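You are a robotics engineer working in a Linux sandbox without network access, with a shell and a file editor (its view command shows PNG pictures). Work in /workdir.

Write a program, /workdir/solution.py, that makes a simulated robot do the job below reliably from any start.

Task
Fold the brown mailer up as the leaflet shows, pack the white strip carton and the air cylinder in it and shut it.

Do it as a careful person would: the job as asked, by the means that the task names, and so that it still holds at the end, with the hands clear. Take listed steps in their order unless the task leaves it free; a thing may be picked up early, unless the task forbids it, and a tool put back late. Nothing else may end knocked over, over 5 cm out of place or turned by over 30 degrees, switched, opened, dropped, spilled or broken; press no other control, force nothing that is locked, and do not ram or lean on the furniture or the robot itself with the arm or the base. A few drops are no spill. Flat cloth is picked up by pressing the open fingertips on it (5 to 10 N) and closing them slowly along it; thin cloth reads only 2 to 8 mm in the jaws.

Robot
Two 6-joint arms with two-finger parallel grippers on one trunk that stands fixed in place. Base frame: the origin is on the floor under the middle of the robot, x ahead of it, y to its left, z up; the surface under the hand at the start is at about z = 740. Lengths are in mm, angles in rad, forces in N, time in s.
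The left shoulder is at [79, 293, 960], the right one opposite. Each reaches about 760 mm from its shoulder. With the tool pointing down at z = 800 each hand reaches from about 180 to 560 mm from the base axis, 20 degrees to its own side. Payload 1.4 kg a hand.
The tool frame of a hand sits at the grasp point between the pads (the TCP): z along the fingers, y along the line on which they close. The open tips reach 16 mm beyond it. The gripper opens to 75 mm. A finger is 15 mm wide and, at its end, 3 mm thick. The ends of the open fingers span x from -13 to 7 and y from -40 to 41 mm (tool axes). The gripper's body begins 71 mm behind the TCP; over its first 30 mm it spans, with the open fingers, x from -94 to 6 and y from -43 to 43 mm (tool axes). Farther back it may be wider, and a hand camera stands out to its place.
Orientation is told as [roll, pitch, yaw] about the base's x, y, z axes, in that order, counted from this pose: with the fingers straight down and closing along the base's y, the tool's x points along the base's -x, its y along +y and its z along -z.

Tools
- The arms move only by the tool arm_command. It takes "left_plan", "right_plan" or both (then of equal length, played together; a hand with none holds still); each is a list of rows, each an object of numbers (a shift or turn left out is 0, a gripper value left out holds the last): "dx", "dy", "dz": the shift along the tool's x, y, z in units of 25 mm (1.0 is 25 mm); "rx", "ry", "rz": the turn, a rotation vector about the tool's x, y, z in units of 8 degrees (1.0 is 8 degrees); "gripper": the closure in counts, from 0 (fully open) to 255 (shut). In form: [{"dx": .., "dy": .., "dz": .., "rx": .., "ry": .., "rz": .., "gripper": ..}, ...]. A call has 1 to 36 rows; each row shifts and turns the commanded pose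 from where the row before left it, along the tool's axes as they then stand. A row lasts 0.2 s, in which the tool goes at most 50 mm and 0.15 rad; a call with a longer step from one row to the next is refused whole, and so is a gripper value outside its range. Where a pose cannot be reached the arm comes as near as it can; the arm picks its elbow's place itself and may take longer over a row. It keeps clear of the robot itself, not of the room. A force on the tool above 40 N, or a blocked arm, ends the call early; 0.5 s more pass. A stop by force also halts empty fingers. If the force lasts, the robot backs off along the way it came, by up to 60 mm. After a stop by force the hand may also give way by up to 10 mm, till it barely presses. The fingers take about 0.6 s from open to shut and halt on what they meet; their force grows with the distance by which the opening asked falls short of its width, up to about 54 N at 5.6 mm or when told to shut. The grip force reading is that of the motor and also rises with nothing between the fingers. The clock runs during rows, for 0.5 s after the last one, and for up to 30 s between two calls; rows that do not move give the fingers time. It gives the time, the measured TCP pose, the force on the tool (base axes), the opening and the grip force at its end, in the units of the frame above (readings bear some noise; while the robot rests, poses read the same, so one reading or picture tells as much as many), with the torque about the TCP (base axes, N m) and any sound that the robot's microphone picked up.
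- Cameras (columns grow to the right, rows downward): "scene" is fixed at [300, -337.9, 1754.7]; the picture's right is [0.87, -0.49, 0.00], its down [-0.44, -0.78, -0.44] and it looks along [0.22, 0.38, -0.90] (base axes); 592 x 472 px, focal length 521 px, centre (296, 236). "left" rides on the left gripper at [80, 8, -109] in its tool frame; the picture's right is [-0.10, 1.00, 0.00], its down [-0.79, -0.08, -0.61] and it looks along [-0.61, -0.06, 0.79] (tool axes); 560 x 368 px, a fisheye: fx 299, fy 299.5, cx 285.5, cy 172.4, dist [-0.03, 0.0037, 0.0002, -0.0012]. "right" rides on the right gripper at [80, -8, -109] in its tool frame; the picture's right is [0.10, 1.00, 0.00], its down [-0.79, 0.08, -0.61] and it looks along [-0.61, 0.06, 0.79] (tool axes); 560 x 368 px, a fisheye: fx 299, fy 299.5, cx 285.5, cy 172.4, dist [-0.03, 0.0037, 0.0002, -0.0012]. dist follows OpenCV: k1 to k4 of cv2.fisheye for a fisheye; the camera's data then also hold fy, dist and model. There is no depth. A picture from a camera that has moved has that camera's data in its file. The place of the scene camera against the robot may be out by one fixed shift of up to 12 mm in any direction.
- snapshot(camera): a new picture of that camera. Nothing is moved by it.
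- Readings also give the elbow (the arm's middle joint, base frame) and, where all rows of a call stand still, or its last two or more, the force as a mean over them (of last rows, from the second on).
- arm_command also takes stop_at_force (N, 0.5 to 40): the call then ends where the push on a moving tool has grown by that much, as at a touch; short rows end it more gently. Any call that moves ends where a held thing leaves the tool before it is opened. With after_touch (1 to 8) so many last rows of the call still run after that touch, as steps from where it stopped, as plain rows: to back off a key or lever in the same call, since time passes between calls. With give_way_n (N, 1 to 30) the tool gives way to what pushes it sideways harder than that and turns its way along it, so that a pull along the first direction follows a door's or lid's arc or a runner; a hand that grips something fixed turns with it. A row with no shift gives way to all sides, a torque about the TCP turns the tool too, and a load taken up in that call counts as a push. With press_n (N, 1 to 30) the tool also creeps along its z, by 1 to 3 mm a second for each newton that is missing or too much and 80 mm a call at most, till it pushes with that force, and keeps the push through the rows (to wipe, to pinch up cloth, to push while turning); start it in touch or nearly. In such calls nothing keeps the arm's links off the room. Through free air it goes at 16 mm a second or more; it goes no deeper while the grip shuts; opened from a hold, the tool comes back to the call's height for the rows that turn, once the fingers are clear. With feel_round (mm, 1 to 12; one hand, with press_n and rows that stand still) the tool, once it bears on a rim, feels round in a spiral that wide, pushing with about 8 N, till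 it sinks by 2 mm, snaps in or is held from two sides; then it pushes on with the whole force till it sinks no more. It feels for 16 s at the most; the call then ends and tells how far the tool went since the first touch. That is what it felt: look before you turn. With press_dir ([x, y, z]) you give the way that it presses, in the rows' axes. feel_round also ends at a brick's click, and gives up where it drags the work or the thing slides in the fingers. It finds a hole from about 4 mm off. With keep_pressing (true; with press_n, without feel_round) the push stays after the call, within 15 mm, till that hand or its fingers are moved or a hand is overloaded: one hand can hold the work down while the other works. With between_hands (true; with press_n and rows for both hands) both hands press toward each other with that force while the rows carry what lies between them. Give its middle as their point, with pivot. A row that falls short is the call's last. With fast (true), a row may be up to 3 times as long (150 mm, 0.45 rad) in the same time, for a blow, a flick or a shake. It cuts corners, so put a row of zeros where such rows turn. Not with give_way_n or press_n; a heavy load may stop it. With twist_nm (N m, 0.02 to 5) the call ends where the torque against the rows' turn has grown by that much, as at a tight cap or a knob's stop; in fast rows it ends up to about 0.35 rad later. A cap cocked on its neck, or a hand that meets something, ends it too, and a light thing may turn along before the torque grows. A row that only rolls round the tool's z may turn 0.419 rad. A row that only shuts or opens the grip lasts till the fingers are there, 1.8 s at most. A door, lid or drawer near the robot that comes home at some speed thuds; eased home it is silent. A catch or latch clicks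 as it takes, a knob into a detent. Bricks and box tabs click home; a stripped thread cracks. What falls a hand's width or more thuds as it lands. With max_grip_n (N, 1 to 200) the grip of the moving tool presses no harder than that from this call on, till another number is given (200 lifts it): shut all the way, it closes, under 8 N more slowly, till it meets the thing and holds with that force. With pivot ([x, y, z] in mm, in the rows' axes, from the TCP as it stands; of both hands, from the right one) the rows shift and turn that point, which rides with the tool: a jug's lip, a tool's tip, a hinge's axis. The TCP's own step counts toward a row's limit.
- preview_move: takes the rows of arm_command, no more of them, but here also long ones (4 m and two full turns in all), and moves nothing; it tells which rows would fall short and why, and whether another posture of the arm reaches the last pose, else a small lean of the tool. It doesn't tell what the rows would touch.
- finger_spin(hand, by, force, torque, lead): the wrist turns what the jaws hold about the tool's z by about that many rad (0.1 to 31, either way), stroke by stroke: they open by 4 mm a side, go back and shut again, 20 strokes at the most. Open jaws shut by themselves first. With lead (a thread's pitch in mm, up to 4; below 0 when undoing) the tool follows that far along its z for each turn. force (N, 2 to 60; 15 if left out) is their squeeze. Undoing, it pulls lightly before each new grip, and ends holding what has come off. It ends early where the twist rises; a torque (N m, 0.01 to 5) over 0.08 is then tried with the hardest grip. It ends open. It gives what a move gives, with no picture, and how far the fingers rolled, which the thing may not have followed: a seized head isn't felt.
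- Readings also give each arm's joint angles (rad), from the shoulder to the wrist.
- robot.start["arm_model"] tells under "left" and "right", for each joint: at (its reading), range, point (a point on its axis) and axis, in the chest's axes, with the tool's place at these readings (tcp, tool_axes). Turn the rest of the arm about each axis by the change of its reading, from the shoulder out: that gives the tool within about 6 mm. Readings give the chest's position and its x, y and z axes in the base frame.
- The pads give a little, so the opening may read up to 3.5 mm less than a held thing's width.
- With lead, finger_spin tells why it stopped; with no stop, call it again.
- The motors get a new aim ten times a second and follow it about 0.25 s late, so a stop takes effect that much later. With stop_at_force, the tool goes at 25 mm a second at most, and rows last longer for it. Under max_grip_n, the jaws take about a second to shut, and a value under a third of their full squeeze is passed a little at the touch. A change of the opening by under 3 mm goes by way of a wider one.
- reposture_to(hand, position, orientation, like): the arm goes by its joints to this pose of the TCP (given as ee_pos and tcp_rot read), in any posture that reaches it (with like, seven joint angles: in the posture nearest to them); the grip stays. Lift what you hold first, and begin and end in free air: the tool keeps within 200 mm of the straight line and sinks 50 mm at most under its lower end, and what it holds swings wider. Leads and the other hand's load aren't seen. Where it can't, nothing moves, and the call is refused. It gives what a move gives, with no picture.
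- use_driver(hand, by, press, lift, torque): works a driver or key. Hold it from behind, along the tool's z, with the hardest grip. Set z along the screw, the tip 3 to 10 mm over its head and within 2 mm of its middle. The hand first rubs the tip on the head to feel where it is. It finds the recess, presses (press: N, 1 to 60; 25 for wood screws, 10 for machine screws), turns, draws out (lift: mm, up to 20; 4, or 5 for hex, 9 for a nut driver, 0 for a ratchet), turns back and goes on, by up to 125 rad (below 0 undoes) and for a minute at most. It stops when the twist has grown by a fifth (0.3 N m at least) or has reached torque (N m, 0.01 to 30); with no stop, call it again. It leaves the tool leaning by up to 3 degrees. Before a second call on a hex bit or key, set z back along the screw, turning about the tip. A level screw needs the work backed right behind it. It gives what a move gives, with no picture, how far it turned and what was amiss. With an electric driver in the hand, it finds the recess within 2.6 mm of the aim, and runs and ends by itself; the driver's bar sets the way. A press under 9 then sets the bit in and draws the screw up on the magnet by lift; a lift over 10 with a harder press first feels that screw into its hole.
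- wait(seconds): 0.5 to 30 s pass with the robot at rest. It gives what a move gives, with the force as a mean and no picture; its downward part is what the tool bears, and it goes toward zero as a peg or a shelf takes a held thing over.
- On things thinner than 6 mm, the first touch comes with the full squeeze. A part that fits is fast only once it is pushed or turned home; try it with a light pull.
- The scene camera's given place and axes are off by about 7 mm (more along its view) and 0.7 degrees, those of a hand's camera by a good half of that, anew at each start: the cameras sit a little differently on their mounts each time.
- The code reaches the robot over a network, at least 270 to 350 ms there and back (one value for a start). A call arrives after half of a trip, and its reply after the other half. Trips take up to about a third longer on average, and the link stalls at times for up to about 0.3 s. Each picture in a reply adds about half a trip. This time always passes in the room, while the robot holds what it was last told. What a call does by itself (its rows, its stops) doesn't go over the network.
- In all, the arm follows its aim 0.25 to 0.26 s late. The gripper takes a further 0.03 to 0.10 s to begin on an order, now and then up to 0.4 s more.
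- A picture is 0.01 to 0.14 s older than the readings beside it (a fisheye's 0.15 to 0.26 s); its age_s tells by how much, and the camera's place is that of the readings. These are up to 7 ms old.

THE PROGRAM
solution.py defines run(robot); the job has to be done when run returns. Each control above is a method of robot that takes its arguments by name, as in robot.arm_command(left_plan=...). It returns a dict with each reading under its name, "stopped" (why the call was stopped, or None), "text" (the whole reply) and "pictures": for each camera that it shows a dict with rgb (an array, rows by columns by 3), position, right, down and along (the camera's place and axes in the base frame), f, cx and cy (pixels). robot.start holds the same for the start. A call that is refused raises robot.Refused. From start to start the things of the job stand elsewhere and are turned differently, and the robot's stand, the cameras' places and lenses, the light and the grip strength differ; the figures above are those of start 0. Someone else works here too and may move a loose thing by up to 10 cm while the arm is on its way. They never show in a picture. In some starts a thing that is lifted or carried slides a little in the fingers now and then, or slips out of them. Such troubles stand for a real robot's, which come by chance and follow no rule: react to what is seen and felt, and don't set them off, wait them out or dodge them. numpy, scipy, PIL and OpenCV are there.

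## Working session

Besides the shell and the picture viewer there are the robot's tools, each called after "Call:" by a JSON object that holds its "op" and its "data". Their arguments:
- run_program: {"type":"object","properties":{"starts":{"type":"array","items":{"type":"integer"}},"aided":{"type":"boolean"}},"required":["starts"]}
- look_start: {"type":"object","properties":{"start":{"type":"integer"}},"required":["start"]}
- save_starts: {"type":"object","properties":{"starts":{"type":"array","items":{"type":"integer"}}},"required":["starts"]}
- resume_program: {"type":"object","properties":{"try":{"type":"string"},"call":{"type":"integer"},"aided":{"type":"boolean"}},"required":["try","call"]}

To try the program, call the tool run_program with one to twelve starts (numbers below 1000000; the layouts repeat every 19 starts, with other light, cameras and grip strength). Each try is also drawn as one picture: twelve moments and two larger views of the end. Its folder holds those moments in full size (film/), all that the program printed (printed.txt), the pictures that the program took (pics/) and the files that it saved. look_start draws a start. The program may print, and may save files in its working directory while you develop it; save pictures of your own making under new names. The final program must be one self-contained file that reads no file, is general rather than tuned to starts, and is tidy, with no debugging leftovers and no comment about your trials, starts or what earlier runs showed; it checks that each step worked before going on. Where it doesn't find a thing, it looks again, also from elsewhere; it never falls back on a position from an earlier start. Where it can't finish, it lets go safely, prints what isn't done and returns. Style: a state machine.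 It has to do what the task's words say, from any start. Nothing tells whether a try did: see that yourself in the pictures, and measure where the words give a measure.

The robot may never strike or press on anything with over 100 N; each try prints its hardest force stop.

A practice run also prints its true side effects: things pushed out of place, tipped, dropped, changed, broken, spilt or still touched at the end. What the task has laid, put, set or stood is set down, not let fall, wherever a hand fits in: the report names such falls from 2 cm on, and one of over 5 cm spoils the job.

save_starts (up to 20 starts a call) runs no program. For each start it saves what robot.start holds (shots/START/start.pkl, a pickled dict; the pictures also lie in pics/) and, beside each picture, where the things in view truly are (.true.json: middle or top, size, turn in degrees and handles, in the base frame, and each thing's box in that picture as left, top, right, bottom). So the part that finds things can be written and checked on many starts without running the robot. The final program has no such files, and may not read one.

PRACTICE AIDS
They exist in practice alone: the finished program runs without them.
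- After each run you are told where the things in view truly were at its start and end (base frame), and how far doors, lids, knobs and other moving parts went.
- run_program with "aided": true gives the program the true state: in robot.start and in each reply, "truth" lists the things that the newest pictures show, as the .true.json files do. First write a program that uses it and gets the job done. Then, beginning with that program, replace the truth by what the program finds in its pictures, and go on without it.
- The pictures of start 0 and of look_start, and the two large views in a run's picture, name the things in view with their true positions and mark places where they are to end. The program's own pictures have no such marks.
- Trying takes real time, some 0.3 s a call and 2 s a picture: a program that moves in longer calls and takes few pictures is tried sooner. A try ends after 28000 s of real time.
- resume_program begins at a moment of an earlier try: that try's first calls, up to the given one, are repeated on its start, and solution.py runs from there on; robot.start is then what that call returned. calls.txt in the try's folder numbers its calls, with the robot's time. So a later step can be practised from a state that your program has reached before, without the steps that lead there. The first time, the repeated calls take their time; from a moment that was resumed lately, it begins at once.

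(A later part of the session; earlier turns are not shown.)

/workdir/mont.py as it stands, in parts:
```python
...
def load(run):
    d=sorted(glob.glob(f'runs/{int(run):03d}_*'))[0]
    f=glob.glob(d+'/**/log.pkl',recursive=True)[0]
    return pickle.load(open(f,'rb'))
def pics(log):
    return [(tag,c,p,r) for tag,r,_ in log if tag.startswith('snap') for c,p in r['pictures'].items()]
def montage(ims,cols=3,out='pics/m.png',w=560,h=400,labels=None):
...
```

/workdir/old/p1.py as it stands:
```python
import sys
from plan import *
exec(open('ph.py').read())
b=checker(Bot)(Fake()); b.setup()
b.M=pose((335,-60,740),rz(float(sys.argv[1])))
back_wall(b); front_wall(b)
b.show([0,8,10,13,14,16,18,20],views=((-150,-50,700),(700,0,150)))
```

```bash
cd /workdir; cat src/dev.py src/over.py; cat plan.py; cat p1.py; cat mont.py
```

```text
# ---- development harness
import pickle, glob, sys, traceback
SHORT = {'front wall':'front','back wall':'back','left outer wall':'left outer','left wall top':'left top','left inner wall':'left inner','right outer wall':'right outer','right wall top':'right top','right inner wall':'right inner','left lid wing':'left wing','right lid wing':'right wing','tuck flap':'flap','lid flap':'flap'}
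ABBR = {'front':'F','back':'B','left front ear':'LFe','right front ear':'RFe','left back ear':'LBe','right back ear':'RBe','left outer':'Lo','left top':'Lt','left inner':'Li','right outer':'Ro','right top':'Rt','right inner':'Ri','left wing':'Lw','right wing':'Rw'}
def true_state(r):
    """(pose or None, angles, tilt)"""
    A = {}; M = None; tilt = None; src = []; dst = []
    for t in r.get('truth', []):
        n = t['name'][13:]; n = SHORT.get(n, n)
        if 'now' in t and t['name'].startswith('brown'):
            A[n] = t['now']
            p = {'front': (-59, 0), 'back': (59, 0), 'left outer': (0, 103.4), 'right outer': (0, -103.4)}.get(n)
            if p: src.append(p); dst.append(t['pivot'][:2])
        if t['name'] == 'brown mailer':
            M = pose((t['centre'][0], t['centre'][1], 740), rz(t['yaw'] + 90)); tilt = (t['tilt'], t['centre'][2] - 741); src.append((0, 0)); dst.append(t['centre'][:2])
    if M is not None and len(src) >= 4:
        s, d = np.array(src, float) @ [1, 1j], np.array(dst, float) @ [1, 1j]
        w = ((d - d.mean()) * np.conj(s - s.mean())).sum(); w /= abs(w); c = d.mean() - w * s.mean()
        M = on_table(c.real, c.imag, np.degrees(np.angle(w)))
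    return M, A, tilt
def state_text(M, A, tilt=None):
    o = [] if M is None else ['M(%.0f,%.0f,%.1f%s)' % (M[0, 3], M[1, 3], yaw_of(M), ' t%g z%g' % tilt if tilt and any(tilt) else '')]
    return ' '.join(o + ['%s=%.0f' % (ABBR.get(n, n), a) for n, a in sorted(A.items()) if abs(a) >= .5])
class Spy:
    def __init__(s, robot, n=0):
        s.robot, s.start, s.n, s.log, s.job, s.last = robot, robot.start, n, [('start', robot.start, None)], None, ''
        s.Refused = robot.Refused
    def __getattr__(s, name):
        def call(**k):
            s.n += 1
            r = getattr(s.robot, name)(**k); j = s.job
            f = sys._getframe(1)
            while f.f_back and f.f_code.co_name in ('go', 'move', 'act', 'wait', 'picture', '<dictcomp>', '<listcomp>'): f = f.f_back
            tag = '%s:%d' % (f.f_code.co_name[:9], f.f_lineno - f.f_code.co_firstlineno)
            s.log.append((('snap ' if name == 'snapshot' else 'go ') + '%d %s' % (s.n, tag), {**j.arms.reading, **{a: v for a, v in r.items() if a != 'text'}}, dict(box=j.box.copy(), angles=dict(j.angles), asked=dict(j.arms.asked), err={h: j.arms.model[h].error.copy() for h in HANDS})))
            v = lambda x, d=0: '(' + ','.join('%.*f' % (d, a) for a in x) + ')'
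            o = []
            for h in HANDS:
                if h + '_plan' in k:
                    w = j.arms.way[h]; T = j.arms.model[h].tool(np.array(r[h + '_joint angles'])[JOINTS]); B = inv(j.box)
                    o.append(h[0] + v(apply(B, w.P)) + 'd' + v(apply(B @ T, w.at) - apply(B, w.P)) + 'F' + v(B[:3, :3] @ r[h + '_force']) + 'w%.0f' % r[h + '_width'])
            if name == 'reposture_to': o.append(k['hand'] + v(np.array(r[k['hand'] + '_ee_pos']) - k['position'], 1) + ' t=%.1f' % r['time_s'])
            if name == 'snapshot': o.append('#%d %s' % (sum(l[0].startswith('snap') for l in s.log) - 1, k['camera']))
            st = true_state(r); st = (state_text(st[0], {}, st[2]), state_text(None, st[1])); parts = [st[0]] * bool(st[0]) + st[1].split()
            new = [p for p in parts if p not in s.last]; s.last = parts if parts else s.last
            extra = ['%s: %s' % (a, str(b)[:110]) for a, b in r.items() if ('out of reach' in a or 'sound' in a or 'hear' in a or a == 'stopped') and b]
            print(s.n, tag, *o, *new, *extra)
            return r
        return call
def true_see(job):
    r = job.arms.robot.snapshot(camera='scene')
    M, A, _ = true_state(r)
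    job.box = M; job.angles.update(A)
    print('   see', state_text(M, job.angles))
def run(robot):
    import __main__
    n = 0
    if RESUME:
        d, n = glob.glob('/workdir/runs/%03d_*' % RESUME[0])[0], RESUME[1]
        saved = pickle.load(open(d + '/ck_%d.pkl' % n, 'rb'))
    spy = Spy(robot, n)
    if RESUME:
        spy.start = saved['start']; job = Job(spy); spy.job = job
        job.arms.way = {h: Way(**w) for h, w in saved['way'].items()}; job.arms.q = saved['q']; job.arms.asked = saved['asked']; job.arms.reading = {**saved['reading'], **robot.start}
        for h in HANDS: job.arms.model[h].error = saved['err'][h]
        job.__dict__.update(saved['job']); state = FIRST or saved['state']
        if 'eyes' in saved: job.eyes.__dict__.update(saved['eyes'])
    else:
        job = Job(spy); spy.job = job; state = FIRST or 'survey'
        if CAL:
            for h in HANDS: job.arms.model[h].error = np.array(CAL[h]); job.arms.sync(h)
    seen = []
    first = {k: v for k, v in spy.start.items() if k != 'text'}
    def mark(state):
        a = job.arms
        ck = dict(state=state, start=first, way={h: w.__dict__ for h, w in a.way.items()}, q=a.q, asked=a.asked, reading=a.reading, err={h: a.model[h].error for h in HANDS}, job={k: v for k, v in job.__dict__.items() if k not in ('arms', 'eyes')})
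        if hasattr(job, 'eyes'): ck['eyes'] = {k: v for k, v in job.eyes.__dict__.items() if k != 'arms'}
        pickle.dump(ck, open('ck_%d.pkl' % spy.n, 'wb'))
        print('==', spy.n, state, 't=%.0f' % a.reading['time_s'])
    try:
        if RESUME: job.see()
        while state:
            mark(state)
            seen.append(state)
            if state == LAST or seen.count(state) > 5: break
            state = getattr(job, state)()
    except Exception:
        e = sys.exc_info(); print('ERROR', repr(e[1]), [(f.name, f.lineno) for f in traceback.extract_tb(e[2])])
    finally:
        pickle.dump(spy.log, open('log.pkl', 'wb'))
def trial(self, hand, v, x, y, E):
    def way(dy, z, out, heading, tilt, *push):
        return Way((x, y + dy + E[0], z + E[1]), rot(E[2:]) @ lean(out, heading, tilt), (6.5, -3, 16), (0, *push), 0)
    m = lambda *w, **k: self.move({hand: list(w)}, **k)
    m(way(11, 14, 14, 6, 0, 0, 0))
    m(way(7, 0, 14, 6, 0, 0, -2), way(0, 0, 14, 6, 0, -5, -2), step=4)
    if v == 0:
        m(way(0, 5, 14, 6, -8, -6, 0), way(0, 10, 14, 6, -25, -6, 0), way(0, 16, 28, 4, -25, -5, 0), way(-1, 22, 42, 0, -25, -4, 0), way(-3, 32, 54, -15, -22, -3, 0), turn=.12, step=4)
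    elif v in (1, 2, 3):
        f = {1: 6, 2: 3.5, 3: 10}[v]
        m(way(0, 0, 14, 6, 0, -f, -1), way(0, 5, 14, 6, -8, -f, 0), way(0, 10, 14, 6, -25, -f, 0), way(0, 11, 16, -15, -25, -f, 0), way(-1, 18, 38, -15, -25, -4, 0), way(-3, 32, 54, -15, -22, -3, 0), turn=.12, step=4)
    elif v == 4:
        m(way(0, 6, 14, 6, -14, -6, 0), way(0, 11, 14, 3, -30, -6, 0), way(0, 11, 22, -20, -30, -6, 0), way(-2, 14, 45, -18, -25, -4, 0), way(-3, 32, 54, -15, -22, -3, 0), turn=.12, step=4)
    m(Way((x, y - 20, 33), lean(62, -8, -12), push=(0, -1, 0)))
    A = true_state(self.arms.robot.snapshot(camera='scene'))[1]
    m(Way((x, y + 14, 22), lean(40, 0, 0)))
    return A.get(hand + ' outer', A.get(hand + ' top', -1))
def probe(self):
    rng = np.random.default_rng(1); res = []
    self.see(); self.drag(on_table(370, 0, 0)); self.see()
    for hand in HANDS:
        self.move({h: [Way((-40, 200, 130), lean(20, 0, 15), width=0)] for h in HANDS})
        self.hold(OTHER[hand]); self.see()
        for k in range(3):
            E = np.r_[rng.normal(0, [1.5, 1]), rng.normal(0, .025, 3)]
            for v in range(5):
                res.append((hand, v, trial(self, hand, v, -6, 234.7, E)))
                self.box = true_state(self.arms.robot.log[-2][1])[0]
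    for v in range(5): print(v, [round(r[2]) for r in res if r[1] == v])
Job.probe = probe
"""Offline geometry: hand, arm, body and box shapes, clearances and drawings."""
import glob, re, sys, pickle
from lib0 import truth, start
SRC = ''.join(open(f).read() for f in sorted(glob.glob('/workdir/src/[a-y]_*.py')))
exec(compile(re.sub(r'#@ (.*)', r'self.arms.hint(\1)', SRC), 'src', 'exec'))
from scipy.spatial import ConvexHull
np.set_printoptions(linewidth=200, suppress=True, precision=1)
def boxpts(x, y, z): return [(a, b, c) for a in x for b in y for c in z]
def cyl(a, b, r, n=10):
    a, b = np.array(a, float), np.array(b, float); d = unit(b - a); u = unit(np.cross(d, [.3, .5, .8])); v = np.cross(d, u)
    return [p + r * (math.cos(t) * u + math.sin(t) * v) for p in (a, b) for t in np.arange(n) * 2 * math.pi / n]
class Hull:
    def __init__(s, pts, name, step=6):
        s.name = name; s.V = np.array(pts, float); H = ConvexHull(s.V); s.eq = np.unique(H.equations.round(6), axis=0); s.tri = H.simplices; s.n = H.equations[:, :3]
        E = {tuple(sorted((t[i], t[(i + 1) % 3]))) for t in H.simplices for i in range(3)}
        s.S = np.vstack([np.linspace(s.V[a], s.V[b], 2 + int(np.linalg.norm(s.V[a] - s.V[b]) / step)) for a, b in E])
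        s.c = s.V.mean(0); s.r = np.linalg.norm(s.V - s.c, axis=1).max()
    def sd(s, P): return (P @ s.eq[:, :3].T + s.eq[:, 3]).max(1)
def dist(A, TA, B, TB, far=40):
    X = inv(TA) @ TB
    if np.linalg.norm(apply(X, B.c) - A.c) - A.r - B.r > far: return far
    return min(A.sd(apply(X, B.S)).min(), B.sd(apply(inv(X), A.S)).min(), far)
def sect(z, x0, t): return boxpts((x0, 6.5), (0, t), (z,))
F1 = sect(16, -8, 3) + sect(-4, -31, 7) + sect(-16, -46, 10.5)
F2 = sect(-16, -46, 10.5) + sect(-45, -84, 24) + sect(-56, -92, 26)
flip = lambda P: [(x, -y, z) for x, y, z in P]
FING = {1: [Hull(F1, 'tip+', 3), Hull(F2, 'finger+')], -1: [Hull(flip(F1), 'tip-', 3), Hull(flip(F2), 'finger-')]}
def handparts(s):
    return [Hull(boxpts((-94, 6), (-44, 44), (-82, -56)), 'body'), Hull(cyl((-45, 0, -82), (-45, 0, -190), 30), 'motor', 10),
            Hull(cyl((-15, 0, -120), (75, 8 * s, -120), 6), 'stalk'), Hull(boxpts((70, 96), (8 * s - 11, 8 * s + 11), (-130, -104)), 'cam')]
HAND = {'left': handparts(1), 'right': handparts(-1)}
S12 = start(12)
MODEL = {h: Model(S12, h) for h in HANDS}
for h in HANDS: MODEL[h].error = np.zeros(24)
def link_poses(ch, q):
    R, t = np.eye(3), np.zeros(3); out = []
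    for p, a, d in zip(ch.points, ch.axes, q - ch.q0):
        S = rot(a * d); t = t + R @ (p - S @ p); R = R @ S; out.append(pose(t, R))
    return out
def armparts(ch):
    p, a = ch.points, ch.axes; up = a[5]; c = p[5] + up * ((p[4] - p[5]) @ up); out = unit(p[4] - c)
    return [(1, Hull(cyl(p[1], p[2], 36), 'upper', 20)), (2, Hull(cyl(p[2] + [0, 0, 55], p[3], 32), 'fore', 20)),
            (3, Hull(cyl(p[3] - 36 * a[3], p[3] + 36 * a[3], 32), 'wrist', 12)), (3, Hull(cyl(p[4], p[4] + 56 * out, 30), 'yawmotor', 12)), (2, Hull(cyl(p[2] - 50 * a[2], p[2] + 50 * a[2], 45), 'elbow', 20))]
ARM = {h: armparts(MODEL[h].chain) for h in HANDS}
BODY = [Hull(boxpts((-40, 158), (-400, 400), (838, 868)), 'bar', 15)]
def parts(h, q, w):
    ch = MODEL[h].chain; T = ch.fk(q); L = link_poses(ch, q)
    return [(f, T @ pose((0, s * w / 2, 0))) for s in (1, -1) for f in FING[s]] + [(p, T) for p in HAND[h]] + [(p, L[j]) for j, p in ARM[h]]
PH = {n: Hull([(x, y, z) for x, y in v[3] for z in (0, CARD)], n, 5) for n, v in PANELS.items()}
def boxparts(M, ang): return [(PH[n], M @ T) for n, T in panel_poses(ang).items()]
def nearest(A, B, skip=lambda a, b: False):
    return min([(round(float(dist(a, Ta, b, Tb)), 1), a.name, b.name) for a, Ta in A for b, Tb in B if not skip(a.name, b.name)], default=(99, '', ''))
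def lowest(A, skip=('tip+', 'tip-')): return min((round(float(apply(T, a.V)[:, 2].min() - 740), 1), a.name) for a, T in A if a.name not in skip)
def draw(items, eye, target, size=(640, 480), f=900, im=None, proj=None):
    if proj is None:
        eye = np.array(eye, float); z = unit(np.array(target) - eye); x = unit(np.cross(z, [0, 0, 1]) if abs(z[2]) < .999 else [0, -1, 0]); C = inv(pose(eye, np.array([x, np.cross(z, x), z]).T))
        pic = dict(f=f, cx=size[0] / 2, cy=size[1] / 2)
    else: C, pic = proj
    col = np.full((size[1], size[0], 3), 235, np.uint8); zb = np.full((size[1], size[0]), 1e9)
    for (H, T), c in items:
        V = apply(C @ T, H.V)
        if V[:, 2].min() < 20: continue
        uv = lens(pic, V)
        for t, n in zip(H.tri, H.n):
            n = (C @ T)[:3, :3] @ n
            if n @ V[t[0]] > 0: continue
            x0, y0 = np.maximum(uv[t].min(0).astype(int), 0); x1, y1 = np.minimum(uv[t].max(0).astype(int) + 2, size)
            if x1 <= x0 or y1 <= y0: continue
            m = np.zeros((y1 - y0, x1 - x0), np.uint8); cv2.fillConvexPoly(m, ((uv[t] - [x0, y0]) * 16).astype(np.int32), 1, 8, 4)
            ys, xs = np.nonzero(m); ys += y0; xs += x0
            if not len(ys): continue
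            d = np.clip((n @ V[t[0]]) / (n[0] * (xs - pic['cx']) / pic['f'] + n[1] * (ys - pic['cy']) / pic['f'] + n[2] - 1e-9), V[t, 2].min(), V[t, 2].max())
            k = d < zb[ys, xs]; zb[ys[k], xs[k]] = d[k]; col[ys[k], xs[k]] = np.array(c) * (.55 + .45 * abs(n @ unit([.4, -.5, -.8])))
    return col


class Fake:
    """Ideal robot for dry runs."""
    Refused = Exception
    def __init__(s, i=12):
        s.start = dict(start(i)); s.r = dict(s.start); s.r['stopped'] = None
    def arm_command(s, **k): return s.r
    def wait(s, seconds): s.r['time_s'] += seconds + .4; return s.r
    def snapshot(s, camera): return s.r
def report(A, B, worst, extra=()):
    res = {'hands': nearest(A['left'], A['right'])}
    for h in HANDS:
        res[h[0] + '-bar'] = nearest([x for x in A[h] if x[0].name != 'upper'], [(BODY[0], np.eye(4))]); res[h[0] + '-tab'] = lowest(A[h])
        res[h[0] + '-box'] = nearest([x for x in A[h] if not x[0].name.startswith('tip')], B)
        res[h[0] + '-tip'] = nearest([x for x in A[h] if x[0].name.startswith('tip')], [b for b in B if b[0].name != 'base'])
        if extra: res[h[0] + '-obs'] = nearest(A[h], extra)
    for key, v in res.items():
        if key not in worst or v < worst[key]: worst[key] = v
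LIM = {'hands': 25, 'bar': 25, 'tab': 7, 'box': 6, 'obs': 20, 'tip': -5, 'cmd': 12}
def worst_text(worst): return ['%s=%.0f(%s)' % (k, v[0], '/'.join(v[1:])) for k, v in worst.items() if v[0] < LIM[k.split('-')[-1]]]
def scene_items(Q, W, M, ang):
    return [(x, (205, 160, 105)) for x in boxparts(M, ang)] + [(x, (110, 130, 220)) for x in parts('left', Q['left'], W['left'])] + [(x, (110, 200, 130)) for x in parts('right', Q['right'], W['right'])]
class Check(Arms):
    def setup(s, job):
        s.job = job
        for h in HANDS: s.model[h].error = np.zeros(24); s.sync(h)
        s.ang = {}; s.next = None; s.w = {h: 75. for h in HANDS}; s.frames = []; s.boxM = None; s.nextM = None; s.quiet = False; s.obs = []; s.miss = {}
    def hint(s, M=None, **a): s.next = {**(s.next or s.ang), **{k.replace('_', ' '): v for k, v in a.items()}}; s.nextM = M
    def tool(s, h): return s.way[h].T if h in s.way else Arms.tool(s, h)
    def anchor(s): pass
    def width(s, h): return s.w[h]
    def missed(s, h, miss):
        if miss[0] > 1.5 or miss[1] > .02: s.miss[h] = max(s.miss.get(h, (0, 0)), (round(miss[0]), round(math.degrees(miss[1]))))
    def go(s, paths, step=35, turn=0.12, rest=0, **o):
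        f = sys._getframe(1)
        while f.f_code.co_name in ('move',): f = f.f_back
        tag = '%s:%d' % (f.f_code.co_name[:9], f.f_lineno - f.f_code.co_firstlineno)
        s.miss = {}; P = s.rows(paths, step, turn)
        n = max(len(p) for p in P.values()); a0 = s.ang; a1 = s.next or a0; s.next = None
        M0 = s.job.box; M1 = s.nextM if s.nextM is not None else M0; s.nextM = None
        worst = {}; qs = {h: [s.q[h]] for h in P}
        for k in range(n):
            for h, p in P.items():
                s.way[h], s.q[h], s.asked[h] = p[k]; qs[h].append(s.q[h])
                if s.way[h].width is not None: s.w[h] = s.way[h].width
            f = (k + 1) / n; ang = {x: a0.get(x, 0) + f * (a1[x] - a0.get(x, 0)) for x in a1}; M = blend(M0, M1, f)
            if s.quiet or (k % 2 and k < n - 1): continue
            report({h: parts(h, s.q[h], s.w[h]) for h in HANDS}, boxparts(M, ang), worst, s.obs)
            C = {h: parts(h, s.model[h].chain.ik(s.asked[h], TIP, s.q[h], -9, 9)[0], s.w[h]) for h in HANDS}
            worst['cmd'] = min(worst.get('cmd', (99,)), nearest(C['left'], C['right']))
        s.ang = a1; s.robot.r['time_s'] += (n + rest) * .2 + .9
        s.frames.append((tag, dict(s.q), dict(s.w), M1, a1))
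        if s.quiet: return
        out = worst_text(worst) + ['MISS %s %s' % x for x in s.miss.items()]
        for h in P:
            c = s.model[h].chain; Q = np.array(qs[h]); m = np.minimum(Q - c.lo, c.hi - Q).min(0)
            if m.min() < .2: out.append('%s-q%d=%.2f' % (h[0], m.argmin() + 1, m.min()))
            if np.abs(np.diff(Q, axis=0)).max() > .3: out.append('%s-jump=%.2f' % (h[0], np.abs(np.diff(Q, axis=0)).max()))
        if out or VERBOSE: print('%2d %5.1f %-12s' % (len(s.frames) - 1, s.robot.r['time_s'], tag), *out)
    def show(s, sel, views=((-500, 0, 500),), cols=4, size=(450, 340), f=620):
        from mont import montage
        ims = []; L = []
        for i in sel:
            tag, Q, W, M, ang = s.frames[i]
            for v in views:
                c = M[:3, 3] + [0, 0, 70]; ims.append(draw(scene_items(Q, W, M, ang), c + v, c, size, f)); L.append('%d %s' % (i, tag))
        montage(ims, cols, w=size[0], h=size[1], labels=L)
VERBOSE = False
def dry(box, i=12, **angles):
    job = Job(Fake(i)); job.arms.__class__ = Check; job.arms.way = {}; job.arms.setup(job); job.box = on_table(*box); job.see = lambda *a, **k: None
    job.arms.ang = {k.replace('_', ' '): v for k, v in angles.items()}; job.angles = dict(job.arms.ang)
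    return job
def play(job, state, last=None):
    while state and state != last and hasattr(job, state):
        print('==', state, '%.0f' % job.arms.robot.r['time_s']); state = getattr(job, state)()
from plan import *
j=dry((336,-70,92),back=83); j.arms.quiet=True; j.move({'left':[Way((-10,90,55),lean(50),width=0)],'right':[Way((-15,20,3),lean(55),width=0)]}); j.arms.quiet=False
play(j,'front_wall','ears')
import sys,pickle,cv2,numpy as np,glob,os
def load(run):
    d=sorted(glob.glob(f'runs/{int(run):03d}_*'))[0]
    f=glob.glob(d+'/**/log.pkl',recursive=True)[0]
    return pickle.load(open(f,'rb'))
def pics(log):
    return [(tag,c,p,r) for tag,r,_ in log if tag.startswith('snap') for c,p in r['pictures'].items()]
def montage(ims,cols=3,out='pics/m.png',w=560,h=400,labels=None):
    T=[]
    for i,a in enumerate(ims):
        s=min(w/a.shape[1],h/a.shape[0]); a=cv2.resize(a,None,fx=s,fy=s,interpolation=cv2.INTER_CUBIC if s>1 else cv2.INTER_AREA)
        t=np.zeros((h,w,3),np.uint8); t[:a.shape[0],:a.shape[1]]=a[:h,:w]
        if labels: cv2.putText(t,labels[i],(3,14),0,0.5,(255,255,0),1,cv2.LINE_AA)
        T.append(t)
    while len(T)%cols: T.append(np.zeros_like(T[0]))
    cv2.imwrite(out,np.vstack([np.hstack(T[k:k+cols]) for k in range(0,len(T),cols)])[...,::-1])
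if __name__=='__main__':
    P=pics(load(sys.argv[1])); sel=eval('list(range(len(P)))['+sys.argv[2]+']') if ':' in sys.argv[2] else eval('['+sys.argv[2]+']')
    cols=int(sys.argv[3]) if len(sys.argv)>3 else 3
    w=int(sys.argv[4]) if len(sys.argv)>4 else 560
    print(len(P))
    montage([P[i][2]['rgb'] for i in sel],cols,labels=[f'{i} {P[i][1]} {P[i][0][5:]}' for i in sel],w=w,h=int(w*368/560))
```

```bash
cd /workdir; ls runs/033_start12 runs/033_start12/film | head -80; cat runs/033_start12/printed.txt | cut -c1-210 | tail -75
```

```text
runs/033_start12:
calls.txt
ck_109.pkl
ck_159.pkl
ck_19.pkl
ck_40.pkl
ck_56.pkl
ck_77.pkl
film
film.png
log.pkl
pics
printed.txt
solution.py

runs/033_start12/film:
00_32s.png
01_60s.png
02_90s.png
03_102s.png
04_131s.png
05_167s.png
06_227s.png
07_278s.png
08_298s.png
09_326s.png
10_335s.png
11_346s.png
91 back_ear:9 M(373,-3,0.0) RBe=131
92 back_ear:11 r(11,-166,50)d(-3,2,-2)F(-0,0,-1)w0 B=68 RBe=77
93 true_see:1 #18 scene
   see M(373,-3,0.0) B=68 flap=1 F=59 LBe=-5 lid=3 RBe=77 RFe=100
94 ears:2 l(-40,200,130)d(-4,0,-4)F(1,-2,-1)w0 r(-40,-200,130)d(-0,0,-2)F(4,-1,0)w0 M(373,-4,0.0)
95 hold:3 r(-14,-8,17)d(-1,-3,0)F(-2,-2,1)w0 B=68 F=59 lid=3
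96 hold:4 r(-14,-8,3)d(-4,-6,-3)F(-3,-5,19)w0
97 front_ear:3 l(-88,142,12)d(-5,1,-0)F(-1,1,1)w0 M(374,-5,-0.5) F=56 LFe=-1
98 front_ear:5 l(-39,119,41)d(-2,-2,-0)F(-2,1,-2)w0 F=69 LFe=62
99 front_ear:7 l(-45,71,38)d(-17,-3,-1)F(1,1,1)w0 F=55 LFe=164
100 front_ear:8 #19 scene
101 front_ear:9 LFe=165
102 front_ear:11 l(-42,166,49)d(1,-1,2)F(-2,-1,0)w0 F=57 LFe=98
103 back_ear:3 l(89,142,19)d(1,-1,-2)F(-6,-0,2)w0 M(374,-4,-0.5)
104 back_ear:5 l(35,121,40)d(-0,-3,1)F(2,4,-1)w0 B=80 LBe=67
105 back_ear:7 l(39,73,38)d(12,-0,7)F(-2,2,2)w0 B=64 LBe=132
106 back_ear:8 #20 scene
107 back_ear:9
108 back_ear:11 l(17,166,54)d(-2,-3,-3)F(-0,1,-2)w0 B=68 LBe=78
109 true_see:1 #21 scene
   see M(374,-4,-0.5) B=68 flap=1 F=57 LBe=78 LFe=98 lid=3 RBe=77 RFe=100
== 109 side_walls t=261
110 side_wall:2 l(-6,240,50)d(2,-1,0)F(1,0,-2)w0
111 get_under:3 l(-6,246,14)d(4,-2,1)F(-1,0,2)w0
112 get_under:4 l(-6,242,0)d(4,1,0)F(-1,1,3)w0
113 get_under:5 l(-6,235,0)d(3,-4,1)F(-1,6,3)w0
114 get_under:6 l(-6,235,10)d(3,-4,3)F(-3,5,-0)w0 Li=1 Lo=2 Lt=2
115 get_under:7 l(-6,234,22)d(6,-11,6)F(2,1,-1)w0 Lt=1
116 get_under:8 l(-6,232,32)d(2,-13,4)F(1,0,-2)w0
117 side_wall:6 l(-6,160,30)d(-1,-2,0)F(1,0,-1)w0
118 side_wall:7 #22 scene
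119 side_wall:9 l(-6,118,44)d(2,-6,7)F(2,3,-2)w0
120 side_wall:10 #23 scene
121 side_wall:13 l(-6,105,42)d(-2,-6,5)F(1,1,1)w50
122 side_wall:14 #24 scene
123 side_wall:16 l(-6,105,42)d(-8,-11,-0)F(0,-0,-1)w50
124 side_wall:17 #25 scene
125 side_wall:19 l(-6,105,34)d(-1,-14,-1)F(-3,3,1)w48 F=59 LFe=99
126 side_wall:20 #26 scene
127 side_wall:22 l(-6,105,25)d(5,-19,5)F(2,-3,-1)w7 F=62
128 side_wall:23 #27 scene LFe=98
129 side_wall:24 l(-6,105,25)d(4,-9,2)F(-0,-0,-0)w4 M(374,-4,-0.7) LFe=96
130 side_wall:25 l(-6,105,25)d(2,-2,0)F(-2,-0,-0)w28
131 side_wall:26 l(-16,105,90)d(1,-0,-2)F(1,-1,-2)w28
132 true_see:1 #28 scene
   see M(374,-4,-0.7) B=68 flap=1 F=62 LBe=78 LFe=96 Li=1 Lt=1 lid=3 RBe=77 RFe=100
133 side_wall:3 l(-40,200,130)d(3,-2,1)F(-3,-1,-0)w28 r(-40,-200,130)d(-2,-3,-3)F(-1,1,-2)w0 M(374,-4,-1.0)
134 hold:3 l(-14,8,17)d(-3,3,0)F(-2,1,2)w0 M(374,-4,-0.7) B=68 F=62 lid=3
135 hold:4 l(-14,8,3)d(-2,8,-4)F(-1,0,16)w0
136 side_wall:2 r(-6,-240,50)d(-2,2,0)F(-3,1,1)w0
137 get_under:3 r(-6,-246,14)d(0,1,0)F(-0,-0,0)w0
138 get_under:4 r(-6,-242,0)d(3,-2,0)F(-0,-1,5)w0
139 get_under:5 r(-6,-235,0)d(2,4,1)F(3,-6,-1)w0
140 get_under:6 r(-6,-235,10)d(1,5,1)F(-5,-6,1)w0 M(375,-3,-0.7) Ri=2 Ro=1 Rt=2
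141 get_under:7 r(-6,-234,22)d(2,1,1)F(0,-5,1)w0 Ri=4 Ro=4 Rt=4
142 get_under:8 r(-6,-232,32)d(1,-3,-5)F(1,-4,-0)w0 Ri=6 Ro=6 Rt=6
143 side_wall:6 r(-6,-160,30)d(1,-2,-3)F(2,-2,-1)w0 M(377,7,0.2) B=69 LBe=77 RFe=99 Ri=8 Ro=20 Rt=9
144 side_wall:7 #29 scene
145 side_wall:9 r(-6,-118,44)d(1,1,-1)F(-2,0,3)w0 Ri=1 Ro=62 Rt=1
146 side_wall:10 #30 scene
147 side_wall:13 r(-6,-106,42)d(-2,4,1)F(1,-3,2)w50 RBe=89 Ri=2 Ro=88 Rt=3
148 side_wall:14 #31 scene Ro=89
149 side_wall:16 r(-6,-106,42)d(-5,12,5)F(-1,-3,2)w51 B=66 RBe=140 RFe=131 Ri=12 Ro=105 Rt=26
150 side_wall:17 #32 scene RBe=139
151 side_wall:19 r(-6,-106,34)d(2,24,13)F(-4,-3,9)w50 B=63 RBe=149 RFe=150 Ri=11 Ro=110 Rt=70
152 side_wall:20 #33 scene F=61 RFe=149
153 side_wall:22 r(-6,-106,25)d(6,40,29)F(-8,-3,18)w37 M(377,7,0.3) B=60 F=62 RBe=148 RFe=150 Ri=12
154 side_wall:23 #34 scene Ri=11 Rt=71
155 side_wall:24 r(-6,-106,25)d(12,34,27)F(-7,-3,17)w11 M(377,7,0.5) B=54 F=54 RBe=163 RFe=163 Ri=-8 Ro=117 Rt=119
156 side_wall:25 r(-6,-106,25)d(12,29,25)F(-4,1,10)w28 B=50 F=50 RBe=158 RFe=158 Ro=119 Rt=107
157 side_wall:26 r(-16,-105,90)d(-1,-1,-6)F(-1,-4,-2)w28 B=62 F=57 RBe=93 RFe=101 Ri=0 Ro=75 Rt=66
158 side_wall:6 l(-40,200,130)d(0,-1,-1)F(2,-1,-2)w0 r(-40,-200,130)d(-2,0,-4)F(-0,0,-1)w28 M(377,6,0.0) Li=1 RBe=91 RFe=100 Ri=1 Ro=67 Rt=62
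159 true_see:1 #35 scene
   see M(377,6,0.0) B=68 flap=1 F=62 LBe=77 LFe=96 Li=1 lid=3 RBe=91 RFe=100 Ri=1 Ro=67 Rt=62
== 159 pack t=346
```

View /workdir/start0/pics/000_scene.png

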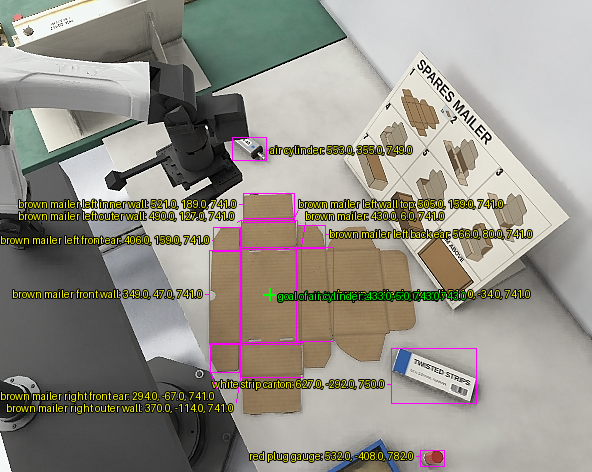

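```bash
cd /workdir; python3 - <<'E'
from mont import *
P=pics(load(33))
sel=[21,29,30,31,32,33,34,35]
ims=[]
for i in sel:
    im=P[i][2]['rgb']; ims.append(im[120:400,150:480])
montage(ims,4,w=495,h=420,labels=[str(i) for i in sel])
E
```

```text
(no output)
```

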